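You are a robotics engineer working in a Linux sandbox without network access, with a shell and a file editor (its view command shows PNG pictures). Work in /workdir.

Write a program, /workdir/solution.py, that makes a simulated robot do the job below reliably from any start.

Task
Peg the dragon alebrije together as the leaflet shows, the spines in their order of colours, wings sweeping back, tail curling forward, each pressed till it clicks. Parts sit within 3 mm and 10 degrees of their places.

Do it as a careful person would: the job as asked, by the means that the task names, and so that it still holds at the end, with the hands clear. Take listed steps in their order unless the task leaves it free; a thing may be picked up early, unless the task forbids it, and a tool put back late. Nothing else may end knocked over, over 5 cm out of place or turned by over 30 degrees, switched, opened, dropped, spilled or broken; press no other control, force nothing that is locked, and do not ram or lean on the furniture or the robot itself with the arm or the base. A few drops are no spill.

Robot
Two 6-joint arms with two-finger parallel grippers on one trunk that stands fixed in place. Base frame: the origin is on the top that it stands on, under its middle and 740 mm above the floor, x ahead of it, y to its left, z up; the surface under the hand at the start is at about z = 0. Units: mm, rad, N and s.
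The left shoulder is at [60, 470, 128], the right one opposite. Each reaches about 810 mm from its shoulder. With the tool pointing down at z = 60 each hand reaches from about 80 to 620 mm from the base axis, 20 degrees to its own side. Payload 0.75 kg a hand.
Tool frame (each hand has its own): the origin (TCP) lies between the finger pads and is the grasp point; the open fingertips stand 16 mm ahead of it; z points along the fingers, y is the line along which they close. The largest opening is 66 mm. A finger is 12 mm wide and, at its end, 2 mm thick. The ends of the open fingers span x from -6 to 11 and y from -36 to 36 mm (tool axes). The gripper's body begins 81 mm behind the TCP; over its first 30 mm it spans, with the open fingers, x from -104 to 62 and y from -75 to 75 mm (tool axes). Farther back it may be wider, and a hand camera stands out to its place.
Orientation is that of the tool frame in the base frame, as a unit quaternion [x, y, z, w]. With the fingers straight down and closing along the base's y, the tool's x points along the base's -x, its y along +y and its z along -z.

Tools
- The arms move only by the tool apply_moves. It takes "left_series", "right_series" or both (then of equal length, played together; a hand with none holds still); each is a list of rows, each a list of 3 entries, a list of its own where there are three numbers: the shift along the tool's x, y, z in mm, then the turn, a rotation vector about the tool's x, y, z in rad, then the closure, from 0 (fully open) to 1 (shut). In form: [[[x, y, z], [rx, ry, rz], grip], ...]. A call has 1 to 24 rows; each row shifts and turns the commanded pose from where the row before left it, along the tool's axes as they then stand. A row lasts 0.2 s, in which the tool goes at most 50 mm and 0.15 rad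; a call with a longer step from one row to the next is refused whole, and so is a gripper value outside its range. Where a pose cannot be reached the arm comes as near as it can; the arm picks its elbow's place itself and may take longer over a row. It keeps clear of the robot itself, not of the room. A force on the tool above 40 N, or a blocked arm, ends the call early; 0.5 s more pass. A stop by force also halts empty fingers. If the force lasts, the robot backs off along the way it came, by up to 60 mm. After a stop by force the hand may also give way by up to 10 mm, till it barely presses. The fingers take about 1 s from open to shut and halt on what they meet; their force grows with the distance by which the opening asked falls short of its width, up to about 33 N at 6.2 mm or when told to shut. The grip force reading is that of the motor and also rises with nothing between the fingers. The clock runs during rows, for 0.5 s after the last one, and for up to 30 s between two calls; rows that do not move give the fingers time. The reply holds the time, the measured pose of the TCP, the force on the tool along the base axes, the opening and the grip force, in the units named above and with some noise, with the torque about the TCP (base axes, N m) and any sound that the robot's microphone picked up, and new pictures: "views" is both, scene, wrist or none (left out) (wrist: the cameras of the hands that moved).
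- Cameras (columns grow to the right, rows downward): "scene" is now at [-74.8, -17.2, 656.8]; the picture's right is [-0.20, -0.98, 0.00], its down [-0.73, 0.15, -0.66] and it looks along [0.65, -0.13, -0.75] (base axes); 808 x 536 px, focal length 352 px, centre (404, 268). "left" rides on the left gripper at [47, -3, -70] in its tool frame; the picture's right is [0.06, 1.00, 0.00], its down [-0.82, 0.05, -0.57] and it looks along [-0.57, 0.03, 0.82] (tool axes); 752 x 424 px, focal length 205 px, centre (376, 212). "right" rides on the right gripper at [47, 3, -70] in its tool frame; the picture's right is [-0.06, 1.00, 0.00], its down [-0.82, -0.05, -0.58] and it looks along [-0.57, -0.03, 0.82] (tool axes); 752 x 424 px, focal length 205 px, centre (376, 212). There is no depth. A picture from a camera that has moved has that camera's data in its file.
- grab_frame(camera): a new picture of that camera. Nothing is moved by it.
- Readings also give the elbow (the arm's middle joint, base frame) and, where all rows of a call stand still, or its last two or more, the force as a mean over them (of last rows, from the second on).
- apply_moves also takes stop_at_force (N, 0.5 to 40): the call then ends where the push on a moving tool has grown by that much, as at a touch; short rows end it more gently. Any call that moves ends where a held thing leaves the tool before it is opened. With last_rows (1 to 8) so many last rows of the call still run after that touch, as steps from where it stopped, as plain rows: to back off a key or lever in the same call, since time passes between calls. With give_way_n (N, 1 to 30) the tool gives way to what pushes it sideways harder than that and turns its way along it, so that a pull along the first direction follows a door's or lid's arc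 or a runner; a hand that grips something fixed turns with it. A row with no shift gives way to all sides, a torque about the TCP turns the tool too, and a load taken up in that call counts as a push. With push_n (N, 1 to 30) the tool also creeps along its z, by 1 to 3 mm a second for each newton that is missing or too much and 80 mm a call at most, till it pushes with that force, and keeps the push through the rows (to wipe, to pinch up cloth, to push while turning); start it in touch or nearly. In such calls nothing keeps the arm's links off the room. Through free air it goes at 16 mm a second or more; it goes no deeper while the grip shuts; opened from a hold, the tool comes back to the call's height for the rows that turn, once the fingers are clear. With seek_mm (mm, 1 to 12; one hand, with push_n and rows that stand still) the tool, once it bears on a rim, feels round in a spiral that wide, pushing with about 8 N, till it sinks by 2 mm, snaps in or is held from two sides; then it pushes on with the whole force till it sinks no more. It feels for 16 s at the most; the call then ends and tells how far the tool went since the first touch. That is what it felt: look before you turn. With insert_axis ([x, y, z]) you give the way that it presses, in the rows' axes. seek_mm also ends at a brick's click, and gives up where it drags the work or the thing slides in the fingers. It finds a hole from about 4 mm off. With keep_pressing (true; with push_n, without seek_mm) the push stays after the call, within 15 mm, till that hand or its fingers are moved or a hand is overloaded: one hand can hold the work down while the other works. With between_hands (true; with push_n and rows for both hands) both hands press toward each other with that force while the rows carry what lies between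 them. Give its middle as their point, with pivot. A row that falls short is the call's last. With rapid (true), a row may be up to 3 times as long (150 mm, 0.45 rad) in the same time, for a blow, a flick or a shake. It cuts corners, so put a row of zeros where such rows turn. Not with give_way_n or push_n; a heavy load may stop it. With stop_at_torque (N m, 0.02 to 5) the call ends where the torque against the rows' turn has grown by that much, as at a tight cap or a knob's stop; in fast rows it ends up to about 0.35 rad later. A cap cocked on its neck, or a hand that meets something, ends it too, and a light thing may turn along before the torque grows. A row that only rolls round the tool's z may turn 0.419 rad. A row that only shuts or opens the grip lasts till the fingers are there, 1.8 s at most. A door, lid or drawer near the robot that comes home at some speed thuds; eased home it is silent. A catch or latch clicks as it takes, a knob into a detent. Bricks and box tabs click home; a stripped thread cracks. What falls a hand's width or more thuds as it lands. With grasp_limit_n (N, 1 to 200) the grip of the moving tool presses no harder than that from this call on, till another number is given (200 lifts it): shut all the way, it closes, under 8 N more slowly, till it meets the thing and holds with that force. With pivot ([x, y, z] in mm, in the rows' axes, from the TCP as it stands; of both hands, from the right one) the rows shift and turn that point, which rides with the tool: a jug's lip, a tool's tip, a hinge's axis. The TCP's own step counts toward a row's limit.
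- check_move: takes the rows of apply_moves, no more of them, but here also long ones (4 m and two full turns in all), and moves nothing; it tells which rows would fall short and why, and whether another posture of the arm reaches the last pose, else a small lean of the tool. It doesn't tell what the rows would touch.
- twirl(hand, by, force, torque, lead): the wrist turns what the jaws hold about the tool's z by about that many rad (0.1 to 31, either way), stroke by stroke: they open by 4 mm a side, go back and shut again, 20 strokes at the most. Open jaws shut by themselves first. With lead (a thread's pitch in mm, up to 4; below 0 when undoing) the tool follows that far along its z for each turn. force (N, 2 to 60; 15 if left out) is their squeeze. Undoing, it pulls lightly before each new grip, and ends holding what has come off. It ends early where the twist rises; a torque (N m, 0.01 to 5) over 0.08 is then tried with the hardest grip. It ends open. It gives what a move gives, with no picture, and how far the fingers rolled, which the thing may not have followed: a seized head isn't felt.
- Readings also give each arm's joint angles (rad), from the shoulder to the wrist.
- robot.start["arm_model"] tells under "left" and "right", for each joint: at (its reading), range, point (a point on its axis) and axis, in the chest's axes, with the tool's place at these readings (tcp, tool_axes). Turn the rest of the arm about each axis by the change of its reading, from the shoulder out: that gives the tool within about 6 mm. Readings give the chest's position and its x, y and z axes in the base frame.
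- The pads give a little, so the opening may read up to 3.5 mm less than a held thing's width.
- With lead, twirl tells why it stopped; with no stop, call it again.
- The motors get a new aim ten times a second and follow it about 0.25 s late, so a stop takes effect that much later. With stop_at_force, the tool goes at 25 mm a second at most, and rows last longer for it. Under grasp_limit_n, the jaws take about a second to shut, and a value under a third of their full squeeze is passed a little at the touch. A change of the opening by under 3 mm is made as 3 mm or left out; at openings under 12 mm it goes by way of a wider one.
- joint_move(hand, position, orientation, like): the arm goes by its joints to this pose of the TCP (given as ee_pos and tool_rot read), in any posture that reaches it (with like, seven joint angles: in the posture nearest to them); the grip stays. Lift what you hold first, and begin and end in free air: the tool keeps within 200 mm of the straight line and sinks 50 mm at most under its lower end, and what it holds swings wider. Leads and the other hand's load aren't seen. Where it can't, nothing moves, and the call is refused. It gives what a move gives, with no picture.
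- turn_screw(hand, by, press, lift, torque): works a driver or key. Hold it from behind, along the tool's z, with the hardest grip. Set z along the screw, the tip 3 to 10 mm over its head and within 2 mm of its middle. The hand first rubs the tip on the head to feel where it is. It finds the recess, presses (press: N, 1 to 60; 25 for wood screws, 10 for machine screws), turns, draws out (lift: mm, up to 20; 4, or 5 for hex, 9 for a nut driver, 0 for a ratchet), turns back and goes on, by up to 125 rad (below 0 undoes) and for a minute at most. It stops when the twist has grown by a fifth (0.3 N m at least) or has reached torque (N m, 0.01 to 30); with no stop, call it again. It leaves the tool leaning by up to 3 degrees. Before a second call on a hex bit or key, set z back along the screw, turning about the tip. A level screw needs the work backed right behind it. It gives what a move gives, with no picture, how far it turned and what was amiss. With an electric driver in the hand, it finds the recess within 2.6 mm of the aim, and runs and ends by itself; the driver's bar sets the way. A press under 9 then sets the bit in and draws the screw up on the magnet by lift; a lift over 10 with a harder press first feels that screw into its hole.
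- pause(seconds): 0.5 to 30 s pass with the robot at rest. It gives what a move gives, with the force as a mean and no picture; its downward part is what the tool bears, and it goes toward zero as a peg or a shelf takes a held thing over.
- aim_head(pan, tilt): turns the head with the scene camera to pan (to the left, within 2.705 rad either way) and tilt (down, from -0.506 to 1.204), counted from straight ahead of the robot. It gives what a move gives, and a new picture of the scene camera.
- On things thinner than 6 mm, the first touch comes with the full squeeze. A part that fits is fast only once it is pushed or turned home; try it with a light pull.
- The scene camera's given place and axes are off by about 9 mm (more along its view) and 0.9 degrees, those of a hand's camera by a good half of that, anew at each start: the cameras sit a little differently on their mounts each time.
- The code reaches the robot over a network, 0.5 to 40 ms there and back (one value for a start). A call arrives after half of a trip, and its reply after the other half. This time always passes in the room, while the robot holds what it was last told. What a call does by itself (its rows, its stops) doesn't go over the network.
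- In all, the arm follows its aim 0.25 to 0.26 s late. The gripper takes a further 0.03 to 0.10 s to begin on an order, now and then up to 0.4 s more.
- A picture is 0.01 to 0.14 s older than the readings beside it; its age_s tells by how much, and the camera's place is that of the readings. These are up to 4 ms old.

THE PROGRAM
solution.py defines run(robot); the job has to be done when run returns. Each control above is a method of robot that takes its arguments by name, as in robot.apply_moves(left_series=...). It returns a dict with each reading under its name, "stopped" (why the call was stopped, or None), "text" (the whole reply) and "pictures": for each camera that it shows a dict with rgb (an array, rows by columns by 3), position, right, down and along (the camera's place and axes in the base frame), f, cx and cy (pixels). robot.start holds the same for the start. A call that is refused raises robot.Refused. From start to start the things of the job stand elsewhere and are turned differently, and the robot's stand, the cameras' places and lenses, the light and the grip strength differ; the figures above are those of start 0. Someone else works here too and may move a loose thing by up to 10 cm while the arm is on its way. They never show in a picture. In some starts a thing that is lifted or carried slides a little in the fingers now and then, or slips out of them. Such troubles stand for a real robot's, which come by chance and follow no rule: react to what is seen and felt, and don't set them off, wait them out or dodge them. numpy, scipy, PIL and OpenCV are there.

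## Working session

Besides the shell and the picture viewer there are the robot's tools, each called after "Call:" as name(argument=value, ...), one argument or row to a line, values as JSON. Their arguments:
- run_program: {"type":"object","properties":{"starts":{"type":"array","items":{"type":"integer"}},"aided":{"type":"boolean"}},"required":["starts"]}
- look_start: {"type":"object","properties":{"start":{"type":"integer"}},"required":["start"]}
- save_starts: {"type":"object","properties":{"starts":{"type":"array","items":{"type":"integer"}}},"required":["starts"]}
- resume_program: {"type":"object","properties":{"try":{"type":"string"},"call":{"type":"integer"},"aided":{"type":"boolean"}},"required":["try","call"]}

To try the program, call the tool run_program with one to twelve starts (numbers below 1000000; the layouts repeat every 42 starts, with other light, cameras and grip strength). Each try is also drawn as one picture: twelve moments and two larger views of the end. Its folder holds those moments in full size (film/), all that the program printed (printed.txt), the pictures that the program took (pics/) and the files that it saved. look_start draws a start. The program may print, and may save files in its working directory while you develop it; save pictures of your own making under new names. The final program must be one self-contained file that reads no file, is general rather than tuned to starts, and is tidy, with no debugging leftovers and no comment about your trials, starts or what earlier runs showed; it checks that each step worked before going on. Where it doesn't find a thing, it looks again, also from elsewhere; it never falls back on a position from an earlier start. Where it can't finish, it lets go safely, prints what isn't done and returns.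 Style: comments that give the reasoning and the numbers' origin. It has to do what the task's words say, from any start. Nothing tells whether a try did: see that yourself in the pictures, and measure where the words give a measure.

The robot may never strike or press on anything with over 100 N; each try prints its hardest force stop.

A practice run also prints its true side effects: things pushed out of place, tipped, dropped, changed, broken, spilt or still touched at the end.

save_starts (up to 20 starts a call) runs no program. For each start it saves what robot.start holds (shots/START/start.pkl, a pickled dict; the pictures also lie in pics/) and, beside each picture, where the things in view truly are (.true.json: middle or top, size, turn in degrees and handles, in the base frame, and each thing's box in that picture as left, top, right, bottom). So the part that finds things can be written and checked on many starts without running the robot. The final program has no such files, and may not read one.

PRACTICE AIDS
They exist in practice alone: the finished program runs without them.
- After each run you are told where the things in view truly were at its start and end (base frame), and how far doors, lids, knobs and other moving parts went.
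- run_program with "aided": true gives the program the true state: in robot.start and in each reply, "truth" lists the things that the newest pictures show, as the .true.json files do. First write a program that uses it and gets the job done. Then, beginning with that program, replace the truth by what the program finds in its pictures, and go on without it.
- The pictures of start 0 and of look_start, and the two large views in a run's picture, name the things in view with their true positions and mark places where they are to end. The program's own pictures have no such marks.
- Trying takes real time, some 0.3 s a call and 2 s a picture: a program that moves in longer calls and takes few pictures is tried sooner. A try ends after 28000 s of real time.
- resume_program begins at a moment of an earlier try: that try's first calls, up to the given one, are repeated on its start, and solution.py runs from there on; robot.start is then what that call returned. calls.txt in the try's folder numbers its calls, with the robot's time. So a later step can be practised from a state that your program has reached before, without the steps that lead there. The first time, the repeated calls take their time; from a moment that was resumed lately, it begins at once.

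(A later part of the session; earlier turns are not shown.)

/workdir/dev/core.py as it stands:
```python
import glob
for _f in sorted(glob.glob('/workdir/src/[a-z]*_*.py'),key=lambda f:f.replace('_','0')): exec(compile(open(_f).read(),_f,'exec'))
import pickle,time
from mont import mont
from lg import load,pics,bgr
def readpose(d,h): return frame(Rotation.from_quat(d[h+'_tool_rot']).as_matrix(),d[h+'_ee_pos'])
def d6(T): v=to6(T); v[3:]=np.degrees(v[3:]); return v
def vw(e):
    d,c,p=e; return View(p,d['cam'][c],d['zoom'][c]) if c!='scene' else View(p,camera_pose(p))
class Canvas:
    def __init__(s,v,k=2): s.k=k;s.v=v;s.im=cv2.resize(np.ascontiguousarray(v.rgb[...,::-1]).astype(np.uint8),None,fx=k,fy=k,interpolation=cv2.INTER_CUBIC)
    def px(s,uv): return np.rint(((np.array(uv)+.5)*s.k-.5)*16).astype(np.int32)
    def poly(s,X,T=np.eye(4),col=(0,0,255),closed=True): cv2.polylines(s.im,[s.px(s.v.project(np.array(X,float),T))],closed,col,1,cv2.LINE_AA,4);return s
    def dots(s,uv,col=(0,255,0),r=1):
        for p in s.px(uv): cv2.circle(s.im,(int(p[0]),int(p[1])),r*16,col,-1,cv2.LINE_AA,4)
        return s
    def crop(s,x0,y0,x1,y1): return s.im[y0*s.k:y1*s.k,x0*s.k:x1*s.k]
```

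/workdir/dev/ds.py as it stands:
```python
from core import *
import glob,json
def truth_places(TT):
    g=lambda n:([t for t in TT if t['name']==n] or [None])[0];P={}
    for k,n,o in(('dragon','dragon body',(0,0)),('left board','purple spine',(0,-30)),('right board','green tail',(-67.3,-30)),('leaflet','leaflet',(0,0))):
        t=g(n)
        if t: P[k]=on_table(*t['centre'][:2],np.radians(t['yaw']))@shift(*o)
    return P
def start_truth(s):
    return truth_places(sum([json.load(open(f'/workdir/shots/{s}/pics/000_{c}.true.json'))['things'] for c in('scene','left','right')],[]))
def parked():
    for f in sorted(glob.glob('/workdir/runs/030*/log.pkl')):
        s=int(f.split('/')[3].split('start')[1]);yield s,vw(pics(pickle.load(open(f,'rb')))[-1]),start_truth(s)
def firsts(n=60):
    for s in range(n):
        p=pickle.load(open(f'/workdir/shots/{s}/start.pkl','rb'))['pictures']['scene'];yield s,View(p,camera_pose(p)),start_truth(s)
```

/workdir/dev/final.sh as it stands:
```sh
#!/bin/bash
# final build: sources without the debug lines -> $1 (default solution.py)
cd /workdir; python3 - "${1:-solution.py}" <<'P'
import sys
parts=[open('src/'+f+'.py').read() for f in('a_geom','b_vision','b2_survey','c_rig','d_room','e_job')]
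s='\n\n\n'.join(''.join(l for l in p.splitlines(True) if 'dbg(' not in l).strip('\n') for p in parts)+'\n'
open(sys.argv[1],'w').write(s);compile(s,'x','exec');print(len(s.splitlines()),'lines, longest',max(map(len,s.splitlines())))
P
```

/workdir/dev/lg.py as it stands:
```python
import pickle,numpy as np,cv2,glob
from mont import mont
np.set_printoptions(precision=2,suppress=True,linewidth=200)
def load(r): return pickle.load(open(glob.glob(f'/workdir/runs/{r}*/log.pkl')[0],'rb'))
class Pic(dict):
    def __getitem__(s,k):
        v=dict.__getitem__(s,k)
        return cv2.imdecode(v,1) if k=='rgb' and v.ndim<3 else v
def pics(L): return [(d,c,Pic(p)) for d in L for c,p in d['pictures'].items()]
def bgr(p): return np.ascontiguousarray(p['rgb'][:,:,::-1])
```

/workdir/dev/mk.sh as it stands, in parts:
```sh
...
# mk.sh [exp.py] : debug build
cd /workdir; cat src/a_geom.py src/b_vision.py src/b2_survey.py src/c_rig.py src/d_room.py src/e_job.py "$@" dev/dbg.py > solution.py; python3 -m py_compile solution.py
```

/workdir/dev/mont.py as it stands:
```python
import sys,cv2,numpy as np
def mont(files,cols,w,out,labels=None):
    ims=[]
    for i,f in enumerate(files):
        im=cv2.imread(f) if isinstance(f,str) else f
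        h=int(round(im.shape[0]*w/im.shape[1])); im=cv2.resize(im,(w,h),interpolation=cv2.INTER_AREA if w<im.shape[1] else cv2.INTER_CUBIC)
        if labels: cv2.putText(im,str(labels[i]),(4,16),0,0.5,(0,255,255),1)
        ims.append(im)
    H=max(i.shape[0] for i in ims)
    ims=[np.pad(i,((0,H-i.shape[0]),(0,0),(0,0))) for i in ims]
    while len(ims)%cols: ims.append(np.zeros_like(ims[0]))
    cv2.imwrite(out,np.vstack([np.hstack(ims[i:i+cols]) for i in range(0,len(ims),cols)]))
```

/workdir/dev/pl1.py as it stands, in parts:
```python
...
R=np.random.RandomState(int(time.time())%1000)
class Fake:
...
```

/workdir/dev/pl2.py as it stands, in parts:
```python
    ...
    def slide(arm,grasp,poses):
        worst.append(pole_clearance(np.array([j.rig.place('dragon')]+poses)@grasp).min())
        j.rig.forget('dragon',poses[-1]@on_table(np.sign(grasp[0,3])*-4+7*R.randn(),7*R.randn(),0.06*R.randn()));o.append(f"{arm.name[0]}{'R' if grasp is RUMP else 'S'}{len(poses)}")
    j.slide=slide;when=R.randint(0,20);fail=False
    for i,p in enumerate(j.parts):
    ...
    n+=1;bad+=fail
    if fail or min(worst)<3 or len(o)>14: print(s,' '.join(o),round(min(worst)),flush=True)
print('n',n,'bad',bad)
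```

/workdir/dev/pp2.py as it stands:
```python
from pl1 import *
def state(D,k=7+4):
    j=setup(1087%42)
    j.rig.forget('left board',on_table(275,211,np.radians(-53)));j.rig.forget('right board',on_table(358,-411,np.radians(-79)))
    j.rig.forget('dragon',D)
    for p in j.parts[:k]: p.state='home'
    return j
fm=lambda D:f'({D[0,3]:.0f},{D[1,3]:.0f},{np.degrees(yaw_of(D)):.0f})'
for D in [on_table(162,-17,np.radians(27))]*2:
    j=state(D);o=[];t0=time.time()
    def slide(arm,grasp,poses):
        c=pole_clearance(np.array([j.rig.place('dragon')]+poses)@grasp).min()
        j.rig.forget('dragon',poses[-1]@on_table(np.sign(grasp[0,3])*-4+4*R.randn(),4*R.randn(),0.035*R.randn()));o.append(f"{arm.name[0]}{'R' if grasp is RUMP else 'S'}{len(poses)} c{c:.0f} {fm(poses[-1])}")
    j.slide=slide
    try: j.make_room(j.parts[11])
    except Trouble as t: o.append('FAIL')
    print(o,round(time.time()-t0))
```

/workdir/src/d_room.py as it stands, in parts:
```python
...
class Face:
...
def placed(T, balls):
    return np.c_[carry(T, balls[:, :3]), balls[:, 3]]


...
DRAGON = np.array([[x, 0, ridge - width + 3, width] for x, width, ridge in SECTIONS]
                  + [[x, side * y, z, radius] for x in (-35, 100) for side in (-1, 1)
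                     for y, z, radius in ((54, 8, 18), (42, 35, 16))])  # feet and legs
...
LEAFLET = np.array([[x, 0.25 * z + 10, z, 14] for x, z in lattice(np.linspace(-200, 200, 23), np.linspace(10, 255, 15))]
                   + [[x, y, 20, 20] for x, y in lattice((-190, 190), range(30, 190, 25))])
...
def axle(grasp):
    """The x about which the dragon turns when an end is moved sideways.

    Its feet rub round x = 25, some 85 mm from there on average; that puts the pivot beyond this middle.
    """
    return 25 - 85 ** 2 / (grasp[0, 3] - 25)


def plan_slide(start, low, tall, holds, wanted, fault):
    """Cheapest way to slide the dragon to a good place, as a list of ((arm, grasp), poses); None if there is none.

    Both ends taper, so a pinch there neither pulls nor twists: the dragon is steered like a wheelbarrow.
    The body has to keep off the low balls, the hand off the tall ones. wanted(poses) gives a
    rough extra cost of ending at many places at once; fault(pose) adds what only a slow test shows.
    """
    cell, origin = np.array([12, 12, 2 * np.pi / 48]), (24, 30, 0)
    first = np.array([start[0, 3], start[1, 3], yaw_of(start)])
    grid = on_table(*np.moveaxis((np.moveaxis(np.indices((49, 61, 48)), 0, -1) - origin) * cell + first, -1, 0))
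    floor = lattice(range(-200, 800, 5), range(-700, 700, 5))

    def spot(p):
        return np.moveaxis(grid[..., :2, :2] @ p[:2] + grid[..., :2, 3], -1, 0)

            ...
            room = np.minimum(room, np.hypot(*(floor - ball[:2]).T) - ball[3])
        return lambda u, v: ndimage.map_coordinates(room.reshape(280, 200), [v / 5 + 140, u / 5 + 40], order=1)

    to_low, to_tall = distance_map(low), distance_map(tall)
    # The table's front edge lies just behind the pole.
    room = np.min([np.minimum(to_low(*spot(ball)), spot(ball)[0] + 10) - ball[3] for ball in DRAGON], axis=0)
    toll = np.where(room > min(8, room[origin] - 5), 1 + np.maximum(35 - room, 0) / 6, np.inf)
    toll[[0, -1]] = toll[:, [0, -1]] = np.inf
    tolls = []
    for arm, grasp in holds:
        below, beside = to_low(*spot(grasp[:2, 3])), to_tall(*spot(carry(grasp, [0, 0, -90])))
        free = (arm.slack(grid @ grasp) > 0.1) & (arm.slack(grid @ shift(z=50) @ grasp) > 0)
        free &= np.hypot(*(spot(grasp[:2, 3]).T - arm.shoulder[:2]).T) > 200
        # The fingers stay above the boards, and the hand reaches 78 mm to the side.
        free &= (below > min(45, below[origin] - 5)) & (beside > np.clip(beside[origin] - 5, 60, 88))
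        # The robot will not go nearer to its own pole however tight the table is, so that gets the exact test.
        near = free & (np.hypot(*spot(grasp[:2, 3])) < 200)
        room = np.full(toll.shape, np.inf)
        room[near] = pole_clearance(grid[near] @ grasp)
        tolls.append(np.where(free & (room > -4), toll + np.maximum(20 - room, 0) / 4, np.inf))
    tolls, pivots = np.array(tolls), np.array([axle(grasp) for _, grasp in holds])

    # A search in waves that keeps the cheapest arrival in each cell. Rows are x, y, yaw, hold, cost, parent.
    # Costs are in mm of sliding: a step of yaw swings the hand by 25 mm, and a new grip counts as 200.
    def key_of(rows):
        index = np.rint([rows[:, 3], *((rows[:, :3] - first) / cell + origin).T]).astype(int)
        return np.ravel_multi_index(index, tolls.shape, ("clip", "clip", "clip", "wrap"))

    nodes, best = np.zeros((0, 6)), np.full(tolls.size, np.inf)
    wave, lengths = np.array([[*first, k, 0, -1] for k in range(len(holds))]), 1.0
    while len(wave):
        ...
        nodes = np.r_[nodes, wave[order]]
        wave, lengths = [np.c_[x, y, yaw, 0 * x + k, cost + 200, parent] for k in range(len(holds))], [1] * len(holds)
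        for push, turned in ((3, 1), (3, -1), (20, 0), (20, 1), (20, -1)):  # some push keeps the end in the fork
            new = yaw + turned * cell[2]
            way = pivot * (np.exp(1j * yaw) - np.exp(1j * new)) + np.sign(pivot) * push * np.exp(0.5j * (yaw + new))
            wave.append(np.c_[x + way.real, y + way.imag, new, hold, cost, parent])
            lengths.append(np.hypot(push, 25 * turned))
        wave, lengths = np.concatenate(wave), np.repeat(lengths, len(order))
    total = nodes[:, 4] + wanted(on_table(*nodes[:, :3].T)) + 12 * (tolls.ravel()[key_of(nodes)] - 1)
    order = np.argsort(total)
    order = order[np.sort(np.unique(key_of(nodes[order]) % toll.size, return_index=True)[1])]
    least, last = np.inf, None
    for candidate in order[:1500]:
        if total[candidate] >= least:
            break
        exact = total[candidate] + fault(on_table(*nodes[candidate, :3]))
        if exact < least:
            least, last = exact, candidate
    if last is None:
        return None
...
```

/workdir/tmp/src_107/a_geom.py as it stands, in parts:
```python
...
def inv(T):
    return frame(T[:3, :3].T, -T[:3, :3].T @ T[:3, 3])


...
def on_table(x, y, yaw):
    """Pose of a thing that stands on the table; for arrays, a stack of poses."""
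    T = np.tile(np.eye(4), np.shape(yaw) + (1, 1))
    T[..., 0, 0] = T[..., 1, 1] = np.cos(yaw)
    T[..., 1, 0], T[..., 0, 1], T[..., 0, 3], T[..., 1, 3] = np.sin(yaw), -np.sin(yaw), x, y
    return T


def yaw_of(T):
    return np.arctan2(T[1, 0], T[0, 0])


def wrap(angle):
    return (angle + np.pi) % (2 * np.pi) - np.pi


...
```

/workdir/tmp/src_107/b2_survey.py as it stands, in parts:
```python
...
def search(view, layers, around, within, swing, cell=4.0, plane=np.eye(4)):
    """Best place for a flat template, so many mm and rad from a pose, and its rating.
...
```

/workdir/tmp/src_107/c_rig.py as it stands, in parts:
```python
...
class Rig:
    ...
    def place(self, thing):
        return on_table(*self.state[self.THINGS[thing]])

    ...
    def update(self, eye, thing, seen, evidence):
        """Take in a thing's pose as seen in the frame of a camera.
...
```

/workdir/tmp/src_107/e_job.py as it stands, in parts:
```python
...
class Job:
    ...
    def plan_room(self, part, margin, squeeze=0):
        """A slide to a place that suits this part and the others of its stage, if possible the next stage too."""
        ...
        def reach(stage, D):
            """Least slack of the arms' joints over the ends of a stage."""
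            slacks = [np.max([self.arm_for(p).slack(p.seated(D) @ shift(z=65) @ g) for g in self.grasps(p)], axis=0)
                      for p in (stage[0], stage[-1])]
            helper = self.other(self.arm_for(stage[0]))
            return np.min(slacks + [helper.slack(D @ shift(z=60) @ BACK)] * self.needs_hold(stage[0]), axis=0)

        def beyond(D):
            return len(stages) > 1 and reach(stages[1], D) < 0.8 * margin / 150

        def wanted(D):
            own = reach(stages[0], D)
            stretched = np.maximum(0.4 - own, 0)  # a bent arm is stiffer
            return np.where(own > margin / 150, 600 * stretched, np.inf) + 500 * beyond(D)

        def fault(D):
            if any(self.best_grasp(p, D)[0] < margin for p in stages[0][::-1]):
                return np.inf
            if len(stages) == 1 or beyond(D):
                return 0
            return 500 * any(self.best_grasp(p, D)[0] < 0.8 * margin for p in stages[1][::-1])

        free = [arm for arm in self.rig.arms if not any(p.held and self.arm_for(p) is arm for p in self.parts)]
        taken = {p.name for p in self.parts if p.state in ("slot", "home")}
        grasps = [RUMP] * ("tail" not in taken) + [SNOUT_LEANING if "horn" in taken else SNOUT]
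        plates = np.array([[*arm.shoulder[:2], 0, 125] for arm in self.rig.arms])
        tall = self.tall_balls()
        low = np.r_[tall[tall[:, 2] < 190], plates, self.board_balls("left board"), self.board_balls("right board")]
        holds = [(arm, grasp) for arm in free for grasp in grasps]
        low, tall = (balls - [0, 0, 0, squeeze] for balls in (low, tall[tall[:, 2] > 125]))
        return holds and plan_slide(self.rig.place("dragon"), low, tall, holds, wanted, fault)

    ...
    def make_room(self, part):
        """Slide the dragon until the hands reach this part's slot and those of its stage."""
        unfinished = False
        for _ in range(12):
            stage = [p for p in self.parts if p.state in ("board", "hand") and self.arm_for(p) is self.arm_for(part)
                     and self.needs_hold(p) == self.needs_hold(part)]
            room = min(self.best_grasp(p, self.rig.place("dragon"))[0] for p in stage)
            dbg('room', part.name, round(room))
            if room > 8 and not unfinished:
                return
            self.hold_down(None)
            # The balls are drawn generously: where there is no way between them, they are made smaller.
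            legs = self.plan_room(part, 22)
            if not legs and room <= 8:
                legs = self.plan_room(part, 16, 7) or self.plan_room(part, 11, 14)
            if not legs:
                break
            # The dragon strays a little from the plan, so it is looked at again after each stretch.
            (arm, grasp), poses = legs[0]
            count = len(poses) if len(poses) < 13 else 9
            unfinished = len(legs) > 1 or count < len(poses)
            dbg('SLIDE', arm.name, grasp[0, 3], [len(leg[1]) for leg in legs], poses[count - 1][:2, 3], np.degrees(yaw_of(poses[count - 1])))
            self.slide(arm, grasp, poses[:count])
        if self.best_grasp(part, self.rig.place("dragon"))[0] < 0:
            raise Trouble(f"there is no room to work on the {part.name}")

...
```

```bash
cd /workdir && cat dev/dbg.py | cut -c1-220 | head -70; cat dev/r8.py; ls runs/111_start2011 | head -20
```

```text
# ---- development aids (not in the final file) ----
import pickle as _pk, traceback as _tb
np.set_printoptions(precision=2,suppress=True,linewidth=220)
_LOG=[];_TXT=open('dbg.txt','w');_ST={'t':0,'n':0}
def dbg(*a): print(f"[{_ST['n']} {_ST['t']:.0f}]",*a,file=_TXT,flush=True)
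def d6(T): v=to6(T); v[3:]=np.degrees(v[3:]); return v
_call=Rig.call
def _logged(self,name,**kw):
    rep=_call(self,name,**kw);_ST['t']=rep.get('time',_ST['t']);_ST['n']+=name not in('grab_frame','check_move')
    d={k:v for k,v in rep.items() if k!='pictures'};d.update(call=name,n=_ST['n'],kw={k:v for k,v in kw.items() if 'series' not in k})
    d['pictures']={c:{**p,'rgb':cv2.imencode('.png',np.asarray(p['rgb']))[1]} for c,p in rep.get('pictures',{}).items()}
    d['cam']={a.name:a.camera() for a in self.arms};d['tool']={a.name:a.tool() for a in self.arms};d['zoom']={a.name:a.zoom for a in self.arms};d['state']=self.state.copy();d['cmd0']={a.name:a.command.copy() for a in sel
    _LOG.append(d)
    extra=[l for l in rep['text'].split('\n') if not l.startswith(('time','left_','right_','left j','right j','chest','head','taken','stops so far','hardest','left joints','right joints'))]
    if extra or rep.get('stopped'): dbg('REPLY',rep.get('stopped'),extra)
    if d['pictures']: dbg('PIC',sum(len(e['pictures']) for e in _LOG)-1,*d['pictures'])
    _ST['rig']=self
    return rep
Rig.call=_logged
_run=run
def run(robot):
    try: _run(robot)
    except Exception: dbg(_tb.format_exc()); print(_tb.format_exc()[-600:])
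    finally: _pk.dump(_LOG,open('log.pkl','wb'))
def snapshot(job,tag):
    r=job.rig.robot;job.rig.robot=None
    d={'job':{k:v for k,v in job.__dict__.items() if k not in('rig','left','right','parts','paint','overview','prepare','holder')}|{'holding':job.holder is not None},'rig':{k:v for k,v in job.rig.__dict__.items() if k no
       'arms':[{k:v for k,v in a.__dict__.items() if k!='rig'} for a in job.rig.arms],'parts':[{k:v for k,v in p.__dict__.items() if k in('state','socket','arm')}|{'hold':p.hold and p.hold.__dict__} for p in job.parts]}
    job.rig.robot=r;_pk.dump(d,open(f'snap_{tag}.pkl','wb'))
    if job.paint is not None and not _ST.get('paint'): _pk.dump(job.paint.__dict__,open('paint.pkl','wb'));_ST['paint']=1
def restore(robot,folder,n):
    import glob;folder=(glob.glob(f'/workdir/runs/{folder}') or glob.glob(f'/workdir/runs/{folder}*'))[0]
    d=_pk.load(open(f'{folder}/snap_{n}.pkl','rb'));st=robot.start
    class R0: start={**st,'pictures':_pk.load(open('/workdir/shots/0/start.pkl','rb'))['pictures']}
    job=Job(R0);job.rig.robot=robot;job.__dict__.update(d['job']);job.rig.__dict__.update(d['rig'])
    for a,x in zip(job.rig.arms,d['arms']): a.__dict__.update(x)
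    for a,x in zip(job.parts,d['parts']):
        a.__dict__.update(x)
        if a.hold: h=Hold.__new__(Hold);h.__dict__.update(a.hold);a.hold=h
    job.holder=job.__dict__.get("holder") or (job.left if job.__dict__.get("holding") else None)
    job.paint=Paint();job.paint.__dict__.update(_pk.load(open(f'{folder}/paint.pkl','rb')));_ST['n']=n
    return job
_mount=Job.mount
def _m(self,part):
    snapshot(self,_ST['n']);return _mount(self,part)
Job.mount=_m

def truth_off(part,T):
    """error of the estimated box centre in the part's axes (est - true), and tilts"""
    r=np.r_[part.rim,[[0,0,-PEG]]];c=carry(T,(r.min(0)+r.max(0))/2)
    for d in _LOG[::-1][:8]:
        ts=[t for t in d.get('truth') or [] if part.name in t['name'] and 'board' not in t['name'] and np.linalg.norm(t['centre']-c)<60]
        if ts:
            t=min(ts,key=lambda t:np.linalg.norm(t['centre']-c))
            return f"c{c.round()} off{((c-t['centre'])@T[:3,:3]).round(1)} tilt {np.degrees(np.arccos(T[2,2])):.0f}/{t['tilt']} yaw {np.degrees(yaw_of(T)):.0f}/{t['yaw']}"
    return f'c{c.round()} no truth'
def run(robot):
    import glob,re
    for f in glob.glob('/workdir/runs/067_*/dbg.txt'):
        folder=f.split('/')[-2]
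        for n,t in re.findall(r'\[(\d+) (\d+)\] =====',open(f).read()):
            n,t=int(n),int(t)
            if abs(t-robot.start['time'])>3: continue
            try: d=_pk.load(open(f'/workdir/runs/{folder}/snap_{n}.pkl','rb'))
            except FileNotFoundError: continue
            if all(np.abs(d['arms'][i]['read'][:3,3]-robot.start[h+'_ee_pos']).max()<6 for i,h in enumerate(('left','right'))): break
        else: continue
        break
    else: print('no match');return
    job=restore(robot,folder+'/',n)
    for a in job.rig.arms: a.take(robot.start)
    todo=[p for p in job.parts if p.state!='home'][:2]
    for p in todo:
        job.persist(p)
        if p.state!='home':
            try: job.let_go();job.get_clear()
            except Trouble: pass
            p.state='gone'
    job.get_clear()
    print(folder,[(p.name,p.state) for p in todo])
calls.txt
dbg.txt
film
film.png
log.pkl
paint.pkl
pics
printed.txt
snap_140.pkl
snap_172.pkl
snap_203.pkl
snap_239.pkl
snap_25.pkl
snap_272.pkl
snap_319.pkl
snap_354.pkl
snap_357.pkl
snap_492.pkl
snap_537.pkl
snap_568.pkl
```

```bash
cd /workdir && cat > dev/pp3.py <<'EOF'
from pl1 import *
def snap(run,n):
    d=pickle.load(open(f'/workdir/runs/{run}/snap_{n}.pkl','rb'));j=Job(Fake(0));j.__dict__.update(d['job']);r=j.rig.robot;j.rig.__dict__.update(d['rig']);j.rig.robot=r
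    for a,x in zip(j.rig.arms,d['arms']): a.__dict__.update(x)
    for a,x in zip(j.parts,d['parts']): a.__dict__.update({k:v for k,v in x.items() if k!='hold'})
    return j
fm=lambda D:f'({D[0,3]:.0f},{D[1,3]:.0f},{np.degrees(yaw_of(D)):.0f})'
if __name__=='__main__':
  for n in (354,357):
    j=snap('111_start2011',n);D=j.rig.place('dragon');print(n,fm(D),fm(j.leaflet),fm(j.rig.place('left board')),fm(j.rig.place('right board')))
    b=placed(D,DRAGON);lf=placed(j.leaflet,LEAFLET);print(' to leaflet',(np.linalg.norm(b[:,None,:2]-lf[lf[:,2]<190][:,:2],axis=2)-b[:,3:]-14).min())
    for m,s in ((22,0),(16,7),(11,14)):
        l=j.plan_room(j.parts[7],m,s);print(' ',m,s,l and [(h[0].name,h[1][0,3],len(p),fm(p[-1])) for h,p in l])
EOF
cd dev && python3 pp3.py 2>&1 | tail -12; cd ..; python3 -c "
import json,glob
for t in json.load(open(glob.glob('shots/37/pics/*scene.true.json')[0])): print(t.get('name'),t.get('centre'),t.get('yaw')) if 'leaf' in str(t.get('name')) or 'board' in str(t.get('name')) else 0" 2>&1 | tail -4
```

```text
354 (304,23,165) (468,-85,-96) (285,222,-53) (354,-412,-79)
 to leaflet 2.9930636376789614
  22 0 None
  16 7 None
  11 14 None
357 (304,23,165) (470,-84,-96) (285,222,-53) (354,-412,-79)
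 to leaflet 4.862730402409824
  22 0 None
  16 7 None
  11 14 [('right', np.float64(132.0), 6, '(326,-6,-150)'), ('left', np.float64(-139.0), 7, '(205,-77,-150)'), ('right', np.float64(132.0), 4, '(245,-48,-180)')]
  File "<string>", line 3, in <module>
    for t in json.load(open(glob.glob('shots/37/pics/*scene.true.json')[0])): print(t.get('name'),t.get('centre'),t.get('yaw')) if 'leaf' in str(t.get('name')) or 'board' in str(t.get('name')) else 0
                                                                                                                                                 ^^^^^
AttributeError: 'str' object has no attribute 'get'
```

```bash
cd /workdir && cat > dev/sr.py <<'EOF'
from pp3 import *
import re,glob
rows=[]
for f in sorted(glob.glob('/workdir/runs/*/dbg.txt')):
    if int(f.split('/')[-2][:3])<47: continue
    last=None;cur=None
    for l in open(f,errors='ignore'):
        m=re.search(r'(?:left|right) dragon innov .*-> \[(.*?)\]',l)
        if m: last=np.array(m[1].split(),float)
        m=re.search(r'SLIDE (\w+) (\S+) \[(.*?)\] \[(.*?)\] (\S+)',l)
        if m and last is not None: cur=(float(m[2]),last.copy(),np.r_[np.array(m[4].split(),float),float(m[5])],int(m[3].split(',')[0]))
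        m=re.search(r'slid off by \[(.*?)\]',l)
        if m and cur:
            o=np.array(m[1].split(),float);g,a,b,n=cur;cur=None
            n=n if n<13 else 9
            d=inv(on_table(*b[:2],np.radians(b[2])))@on_table(*a[:2],np.radians(a[2]))
            rows.append([g,np.degrees(wrap(np.radians(b[2]-a[2]))),np.hypot(*(b-a)[:2]),n,o[0],o[1],o[5],o[1]+g*np.radians(o[5])])
rows=np.array(rows);np.set_printoptions(precision=3,suppress=True)
for g in (132,-139,-143):
    r=rows[rows[:,0]==g];print(g,len(r))
    for name,c in (('x',4),('y',5),('yaw',6),('y at hand',7)):
        A=np.c_[np.ones(len(r)),r[:,1],np.sign(r[:,1])];k=np.linalg.lstsq(A,r[:,c],rcond=None)[0];print('  ',name,k,'rms',r[:,c].std().round(1),'->',(r[:,c]-A@k).std().round(1))
EOF
cd dev && python3 sr.py 2>&1 | tail -16; python3 -c "
from core import *
print(DRAGON.round().astype(int).tolist())"
```

```text
132 125
   x [-0.048 -0.01   0.407] rms 2.7 -> 2.7
   y [ 0.371  0.229 -1.607] rms 7.6 -> 3.4
   yaw [-0.225 -0.111  0.462] rms 4.0 -> 1.7
   y at hand [-0.148 -0.028 -0.544] rms 2.2 -> 1.6
-139 72
   x [ 0.393  0.021 -0.33 ] rms 2.2 -> 2.2
   y [ 1.684 -0.135  0.465] rms 4.0 -> 1.9
   yaw [ 0.776 -0.071  0.143] rms 2.1 -> 0.9
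   y at hand [-0.198  0.037  0.117] rms 2.3 -> 2.0
-143 6
   x [1.016 0.005 1.016] rms 1.6 -> 1.6
   y [ 2.379 -0.358  2.379] rms 4.0 -> 3.7
   yaw [ 1.013 -0.231  1.013] rms 1.6 -> 1.4
   y at hand [-0.149  0.218 -0.149] rms 2.2 -> 2.1
[[-160, 0, 95, 12], [-143, 0, 94, 21], [-122, 0, 94, 29], [-90, 0, 94, 33], [-76, 0, 94, 32], [-69, 0, 96, 28], [-58, 0, 61, 24], [-38, 0, 54, 34], [-12, 0, 50, 41], [25, 0, 48, 44], [60, 0, 49, 41], [90, 0, 52, 36], [120, 0, 55, 29], [145, 0, 60, 20], [158, 0, 63, 13], [-35, -54, 8, 18], [-35, -42, 35, 16], [-35, 54, 8, 18], [-35, 42, 35, 16], [100, -54, 8, 18], [100, -42, 35, 16], [100, 54, 8, 18], [100, 42, 35, 16]]
```

```bash
cd /workdir && python3 - <<'EOF'
s=open('src/d_room.py').read()
def rep(a,b):
    global s
    assert a in s,a
    s=s.replace(a,b,1)
rep('''    Its feet rub round x = 25, some 85 mm from there on average; that puts the pivot beyond this middle.
    """
    return 25 - 85 ** 2 / (grasp[0, 3] - 25)''','''    Its feet rub round x = 28, at a measured 97 mm from there on average; that puts the pivot beyond this middle.
    """
    return 28 - 97 ** 2 / (grasp[0, 3] - 28)''')
rep('''    The body has to keep off the low balls, the hand off the tall ones. wanted(poses) gives a
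    rough extra cost of ending at many places at once; fault(pose) adds what only a slow test shows.
''','''    The body has to keep off the low balls, the hand off the tall ones. wanted(poses, dead_ends) gives a
    rough extra cost of ending at many places at once; fault(pose) adds what only a slow test shows.
''')
rep('''    tolls = []
    for arm, grasp in holds:''','''    tolls, dead_end = [], np.ones(toll.shape, bool)
    for arm, grasp in holds:''')
rep('''        tolls.append(np.where(free & (room > -4), toll + np.maximum(20 - room, 0) / 4, np.inf))
''','''        tolls.append(np.where(free & (room > -4), toll + np.maximum(20 - room, 0) / 4, np.inf))
        # A place is no dead end if a hand can take hold there and the far end, 170 mm out, has 60 mm to go.
        dead_end &= np.isinf(tolls[-1]) | (to_low(*spot([np.sign(axle(grasp)) * 200, 0])) < 30)
''')
rep('''    total = nodes[:, 4] + wanted(on_table(*nodes[:, :3].T)) + 12 * (tolls.ravel()[key_of(nodes)] - 1)
    order = np.argsort(total)
    order = order[np.sort(np.unique(key_of(nodes[order]) % toll.size, return_index=True)[1])]
''','''    key = key_of(nodes)
    total = nodes[:, 4] + 12 * (tolls.ravel()[key] - 1)
    total += wanted(on_table(*nodes[:, :3].T), dead_end.ravel()[key % toll.size])
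    order = np.argsort(total)
    order = order[np.sort(np.unique(key[order] % toll.size, return_index=True)[1])]
''')
open('src/d_room.py','w').write(s)
s=open('src/e_job.py').read()
rep('''        def wanted(D):
            own = reach(stages[0], D)
            stretched = np.maximum(0.4 - own, 0)  # a bent arm is stiffer
            return np.where(own > margin / 150, 600 * stretched, np.inf) + 500 * beyond(D)
''','''        def wanted(D, dead_end):
            own = reach(stages[0], D)
            stretched = np.maximum(0.4 - own, 0)  # a bent arm is stiffer
            later = 500 * beyond(D) + 800 * dead_end * (len(stages) > 1)
            return np.where(own > margin / 150, 600 * stretched, np.inf) + later
''')
rep('''        low, tall = (balls - [0, 0, 0, squeeze] for balls in (low, tall[tall[:, 2] > 125]))
''','''        # A foot may brush a board if it must, but the hand is never let nearer than 14 mm into the leaflet's margin.
        low, tall = low - [0, 0, 0, squeeze], tall[tall[:, 2] > 125] - [0, 0, 0, min(squeeze, 14)]
''')
rep('''                legs = self.plan_room(part, 16, 7) or self.plan_room(part, 11, 14)
''','''                legs = self.plan_room(part, 16, 7) or self.plan_room(part, 11, 14) or self.plan_room(part, 9, 24)
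''')
open('src/e_job.py','w').write(s)
EOF
cd dev && sed -i 's/for m,s in ((22,0),(16,7),(11,14))/for m,s in ((22,0),(16,7),(11,14),(9,24))/' pp3.py && python3 pp3.py 2>&1 | tail -12 | cut -c1-250; python3 pp2.py; cd ..; bash dev/pl.sh
```

```text
354 (304,23,165) (468,-85,-96) (285,222,-53) (354,-412,-79)
 to leaflet 2.9930636376789614
  22 0 None
  16 7 None
  11 14 None
  9 24 [('right', np.float64(132.0), 8, '(343,-31,-135)'), ('left', np.float64(-139.0), 6, '(255,-113,-127)'), ('right', np.float64(132.0), 7, '(249,-55,-180)')]
357 (304,23,165) (470,-84,-96) (285,222,-53) (354,-412,-79)
 to leaflet 4.862730402409824
  22 0 None
  16 7 None
  11 14 None
  9 24 [('right', np.float64(132.0), 8, '(343,-31,-135)'), ('left', np.float64(-139.0), 6, '(255,-113,-127)'), ('right', np.float64(132.0), 7, '(249,-55,-180)')]
['lR1 c116 (141,-20,34)', 'rS3 c11 (167,-46,56)', 'lR4 c93 (132,-110,55)'] 8
['lR1 c116 (141,-20,34)', 'rS3 c16 (165,-45,58)', 'rR4 c73 (116,-109,63)'] 7
0 (364,-81,84) | rS6 r27 | r30 | lR10 r70 5s
2 (203,-167,176) | rR8 rS11 r30 | r30 | lR4 r44 7s
4 (240,33,144) | r63 | rS6 lR6 r23 | r37 6s
6 (296,48,103) | r22 | r22 | lR8 r74 2s
8 (276,-155,-14) | rR8 rS6 r33 | r30 | lR4 r58 7s
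10 (292,-106,74) | lR2 rS6 r46 | r30 | lR8 r52 7s
12 (299,32,95) | r40 | r16 | lR7 r25 3s
14 (305,-84,157) | rS8 r26 | r21 | lR2 r26 6s
16 (251,11,-160) | r41 | rR2 lS3 rS2 r30 | r18 8s
18 (259,49,155) | r78 | lR1 rS3 lR8 r28 | r57 8s
20 (252,-147,-18) | rR8 rS3 r24 | r30 | lR2 r29 8s
22 (238,2,-116) | rR3 r34 | rR7 lS10 rR8 r26 | r51 9s
24 (220,-120,123) | rS6 r23 | r29 | lR5 r59 5s
26 (273,-23,-109) | rR4 r46 | lS7 rS2 rR6 r23 | r20 12s
28 (280,-55,136) | rS5 r57 | r21 | lR3 r29 6s
30 (252,-58,-87) | rR6 r33 | lS4 rR9 lR4 lR4 lS8 lR9 r30 | r50 22s
32 (324,-4,-117) | rR3 r46 | lS8 rS2 lR3 r30 | r23 11s
34 (249,49,-129) | r49 | lS10 rS3 r17 | r10 5s
36 (239,-75,-4) | rR5 rS2 r50 | r26 | lR11 r42 8s
38 (314,95,-161) | r41 | lS5 lR9 lR4 r23 | r50 8s
40 (232,41,147) | r72 | rS3 r30 | lR9 lR8 r25 7s
1 (179,27,-81) | rR7 lS6 r42 | r30 | lR9 lR4 r58 10s
3 (241,-11,-166) | r29 | rR2 lS2 rS2 rR4 r19 | r42 11s
5 (291,-23,79) | rS3 r52 | r25 | lR7 r39 5s
7 (298,-7,69) | rS3 r48 | r24 | lR9 r40 6s
9 (219,-46,51) | rS2 r45 | r21 | lR9 r57 6s
11 (252,61,158) | r84 | lS4 r30 | lR7 r51 5s
13 (276,20,-145) | r39 | lS6 rS3 rR3 r26 | r30 8s
15 (174,-52,106) | rS3 r23 | r30 | lR6 r30 5s
17 (304,37,-134) | r35 | lS10 rR6 r21 | r31 6s
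19 (272,45,23) | r36 | lR12 r27 | r24 3s
21 (228,88,-131) | r34 | lS9 lS5 rS1 rR4 r26 | r21 11s
23 (261,-41,36) | rS2 r39 | r30 | lR7 r67 5s
25 (282,15,154) | r43 | rS3 lR8 r23 | r22 5s
27 (280,-50,-102) | rR6 r45 | lS7 rS3 rR3 r30 | r22 10s
29 (223,-2,128) | r33 | r30 | lR3 r48 2s
31 (236,-104,50) | rS7 r43 | r30 | lR6 r55 5s
33 (203,-15,66) | r46 | r11 | lR5 r35 3s
35 (251,52,-47) | rR2 r54 | lR4 lS6 lR10 r30 | r26 9s
37 (276,-98,-127) | rR11 rS4 r39 | r20 | lR3 r43 7s
39 (241,-72,-158) | rR8 rS3 r33 | r30 | lR3 r35 7s
41 (221,-112,-69) | rR12 r46 | r24 | rR2 r56 5s
```

```bash
cd /workdir && cd dev && python3 - <<'EOF'
s=open('pl2.py').read()
s=s.replace("-4+7*R.randn(),7*R.randn(),0.06*R.randn()","-2+4*R.randn(),5*R.randn(),0.04*R.randn()")
s=s.replace("    j.slide=slide;when","""    pr=j.plan_room
    def plan_room(part,margin,squeeze=0):
        l=pr(part,margin,squeeze)
        if l and squeeze: o.append(f'sq{squeeze}')
        return l
    j.plan_room=plan_room;j.leaflet=j.leaflet@on_table(5*R.randn(),5*R.randn(),.015*R.randn())
    j.slide=slide;when""")
s=s.replace("if fail or min(worst)<3 or len(o)>14","if fail or min(worst)<3 or len(o)>13 or 'sq14' in o or 'sq24' in o")
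s=s.replace("when=R.randint(0,20)","when=R.choice([0,0,0,0,1,2,3,5,7,9,11,20,20,20])")
open('pl2.py','w').write(s)
EOF
(OMP_NUM_THREADS=1 timeout 570 python3 pl2.py 3 500 > ../tmp/a.txt 2>&1 & OMP_NUM_THREADS=1 timeout 570 python3 pl2.py 4 500 > ../tmp/b.txt 2>&1; wait); cat ../tmp/a.txt ../tmp/b.txt | head -c 4000
```

```text
20 (252,-147,-18) moved0(180,-99,-8) | rS4 rR6 | | lR3 2
41 (221,-112,-69) moved0(265,-33,-61) | lS3 rR8 | | rS3 lR5 -1
30 (252,-58,-87) | rR7 | sq7 lS6 sq7 rR9 sq7 lR6 lS1 sq7 lR1 sq7 lS7 lR10 | 11
n 56 bad 0
30 (252,-58,-87) | rR6 | sq7 lS4 sq7 rR8 sq7 lR5 sq7 lR1 lS10 lR9 | 9
30 (252,-58,-87) | rR7 moved3(238,-48,-124) lS2 rR4 | sq7 lS5 sq7 rR8 sq7 lR6 sq7 lS7 lR11 | 17
30 (252,-58,-87) | rR6 moved2(258,-61,-129) lS3 rR6 | sq7 rR1 sq7 lS9 sq7 rR11 sq7 lR7 lS7 lR11 | 12
n 58 bad 0
```

```bash
cd /workdir && bash dev/final.sh && grep -n -c -E "dbg|_LOG|truth" solution.py; rm -rf tmp/src_112; cp -r src tmp/src_112; cp solution.py tmp/solution_112.py
```

```text
2293 lines, longest 120
0
```

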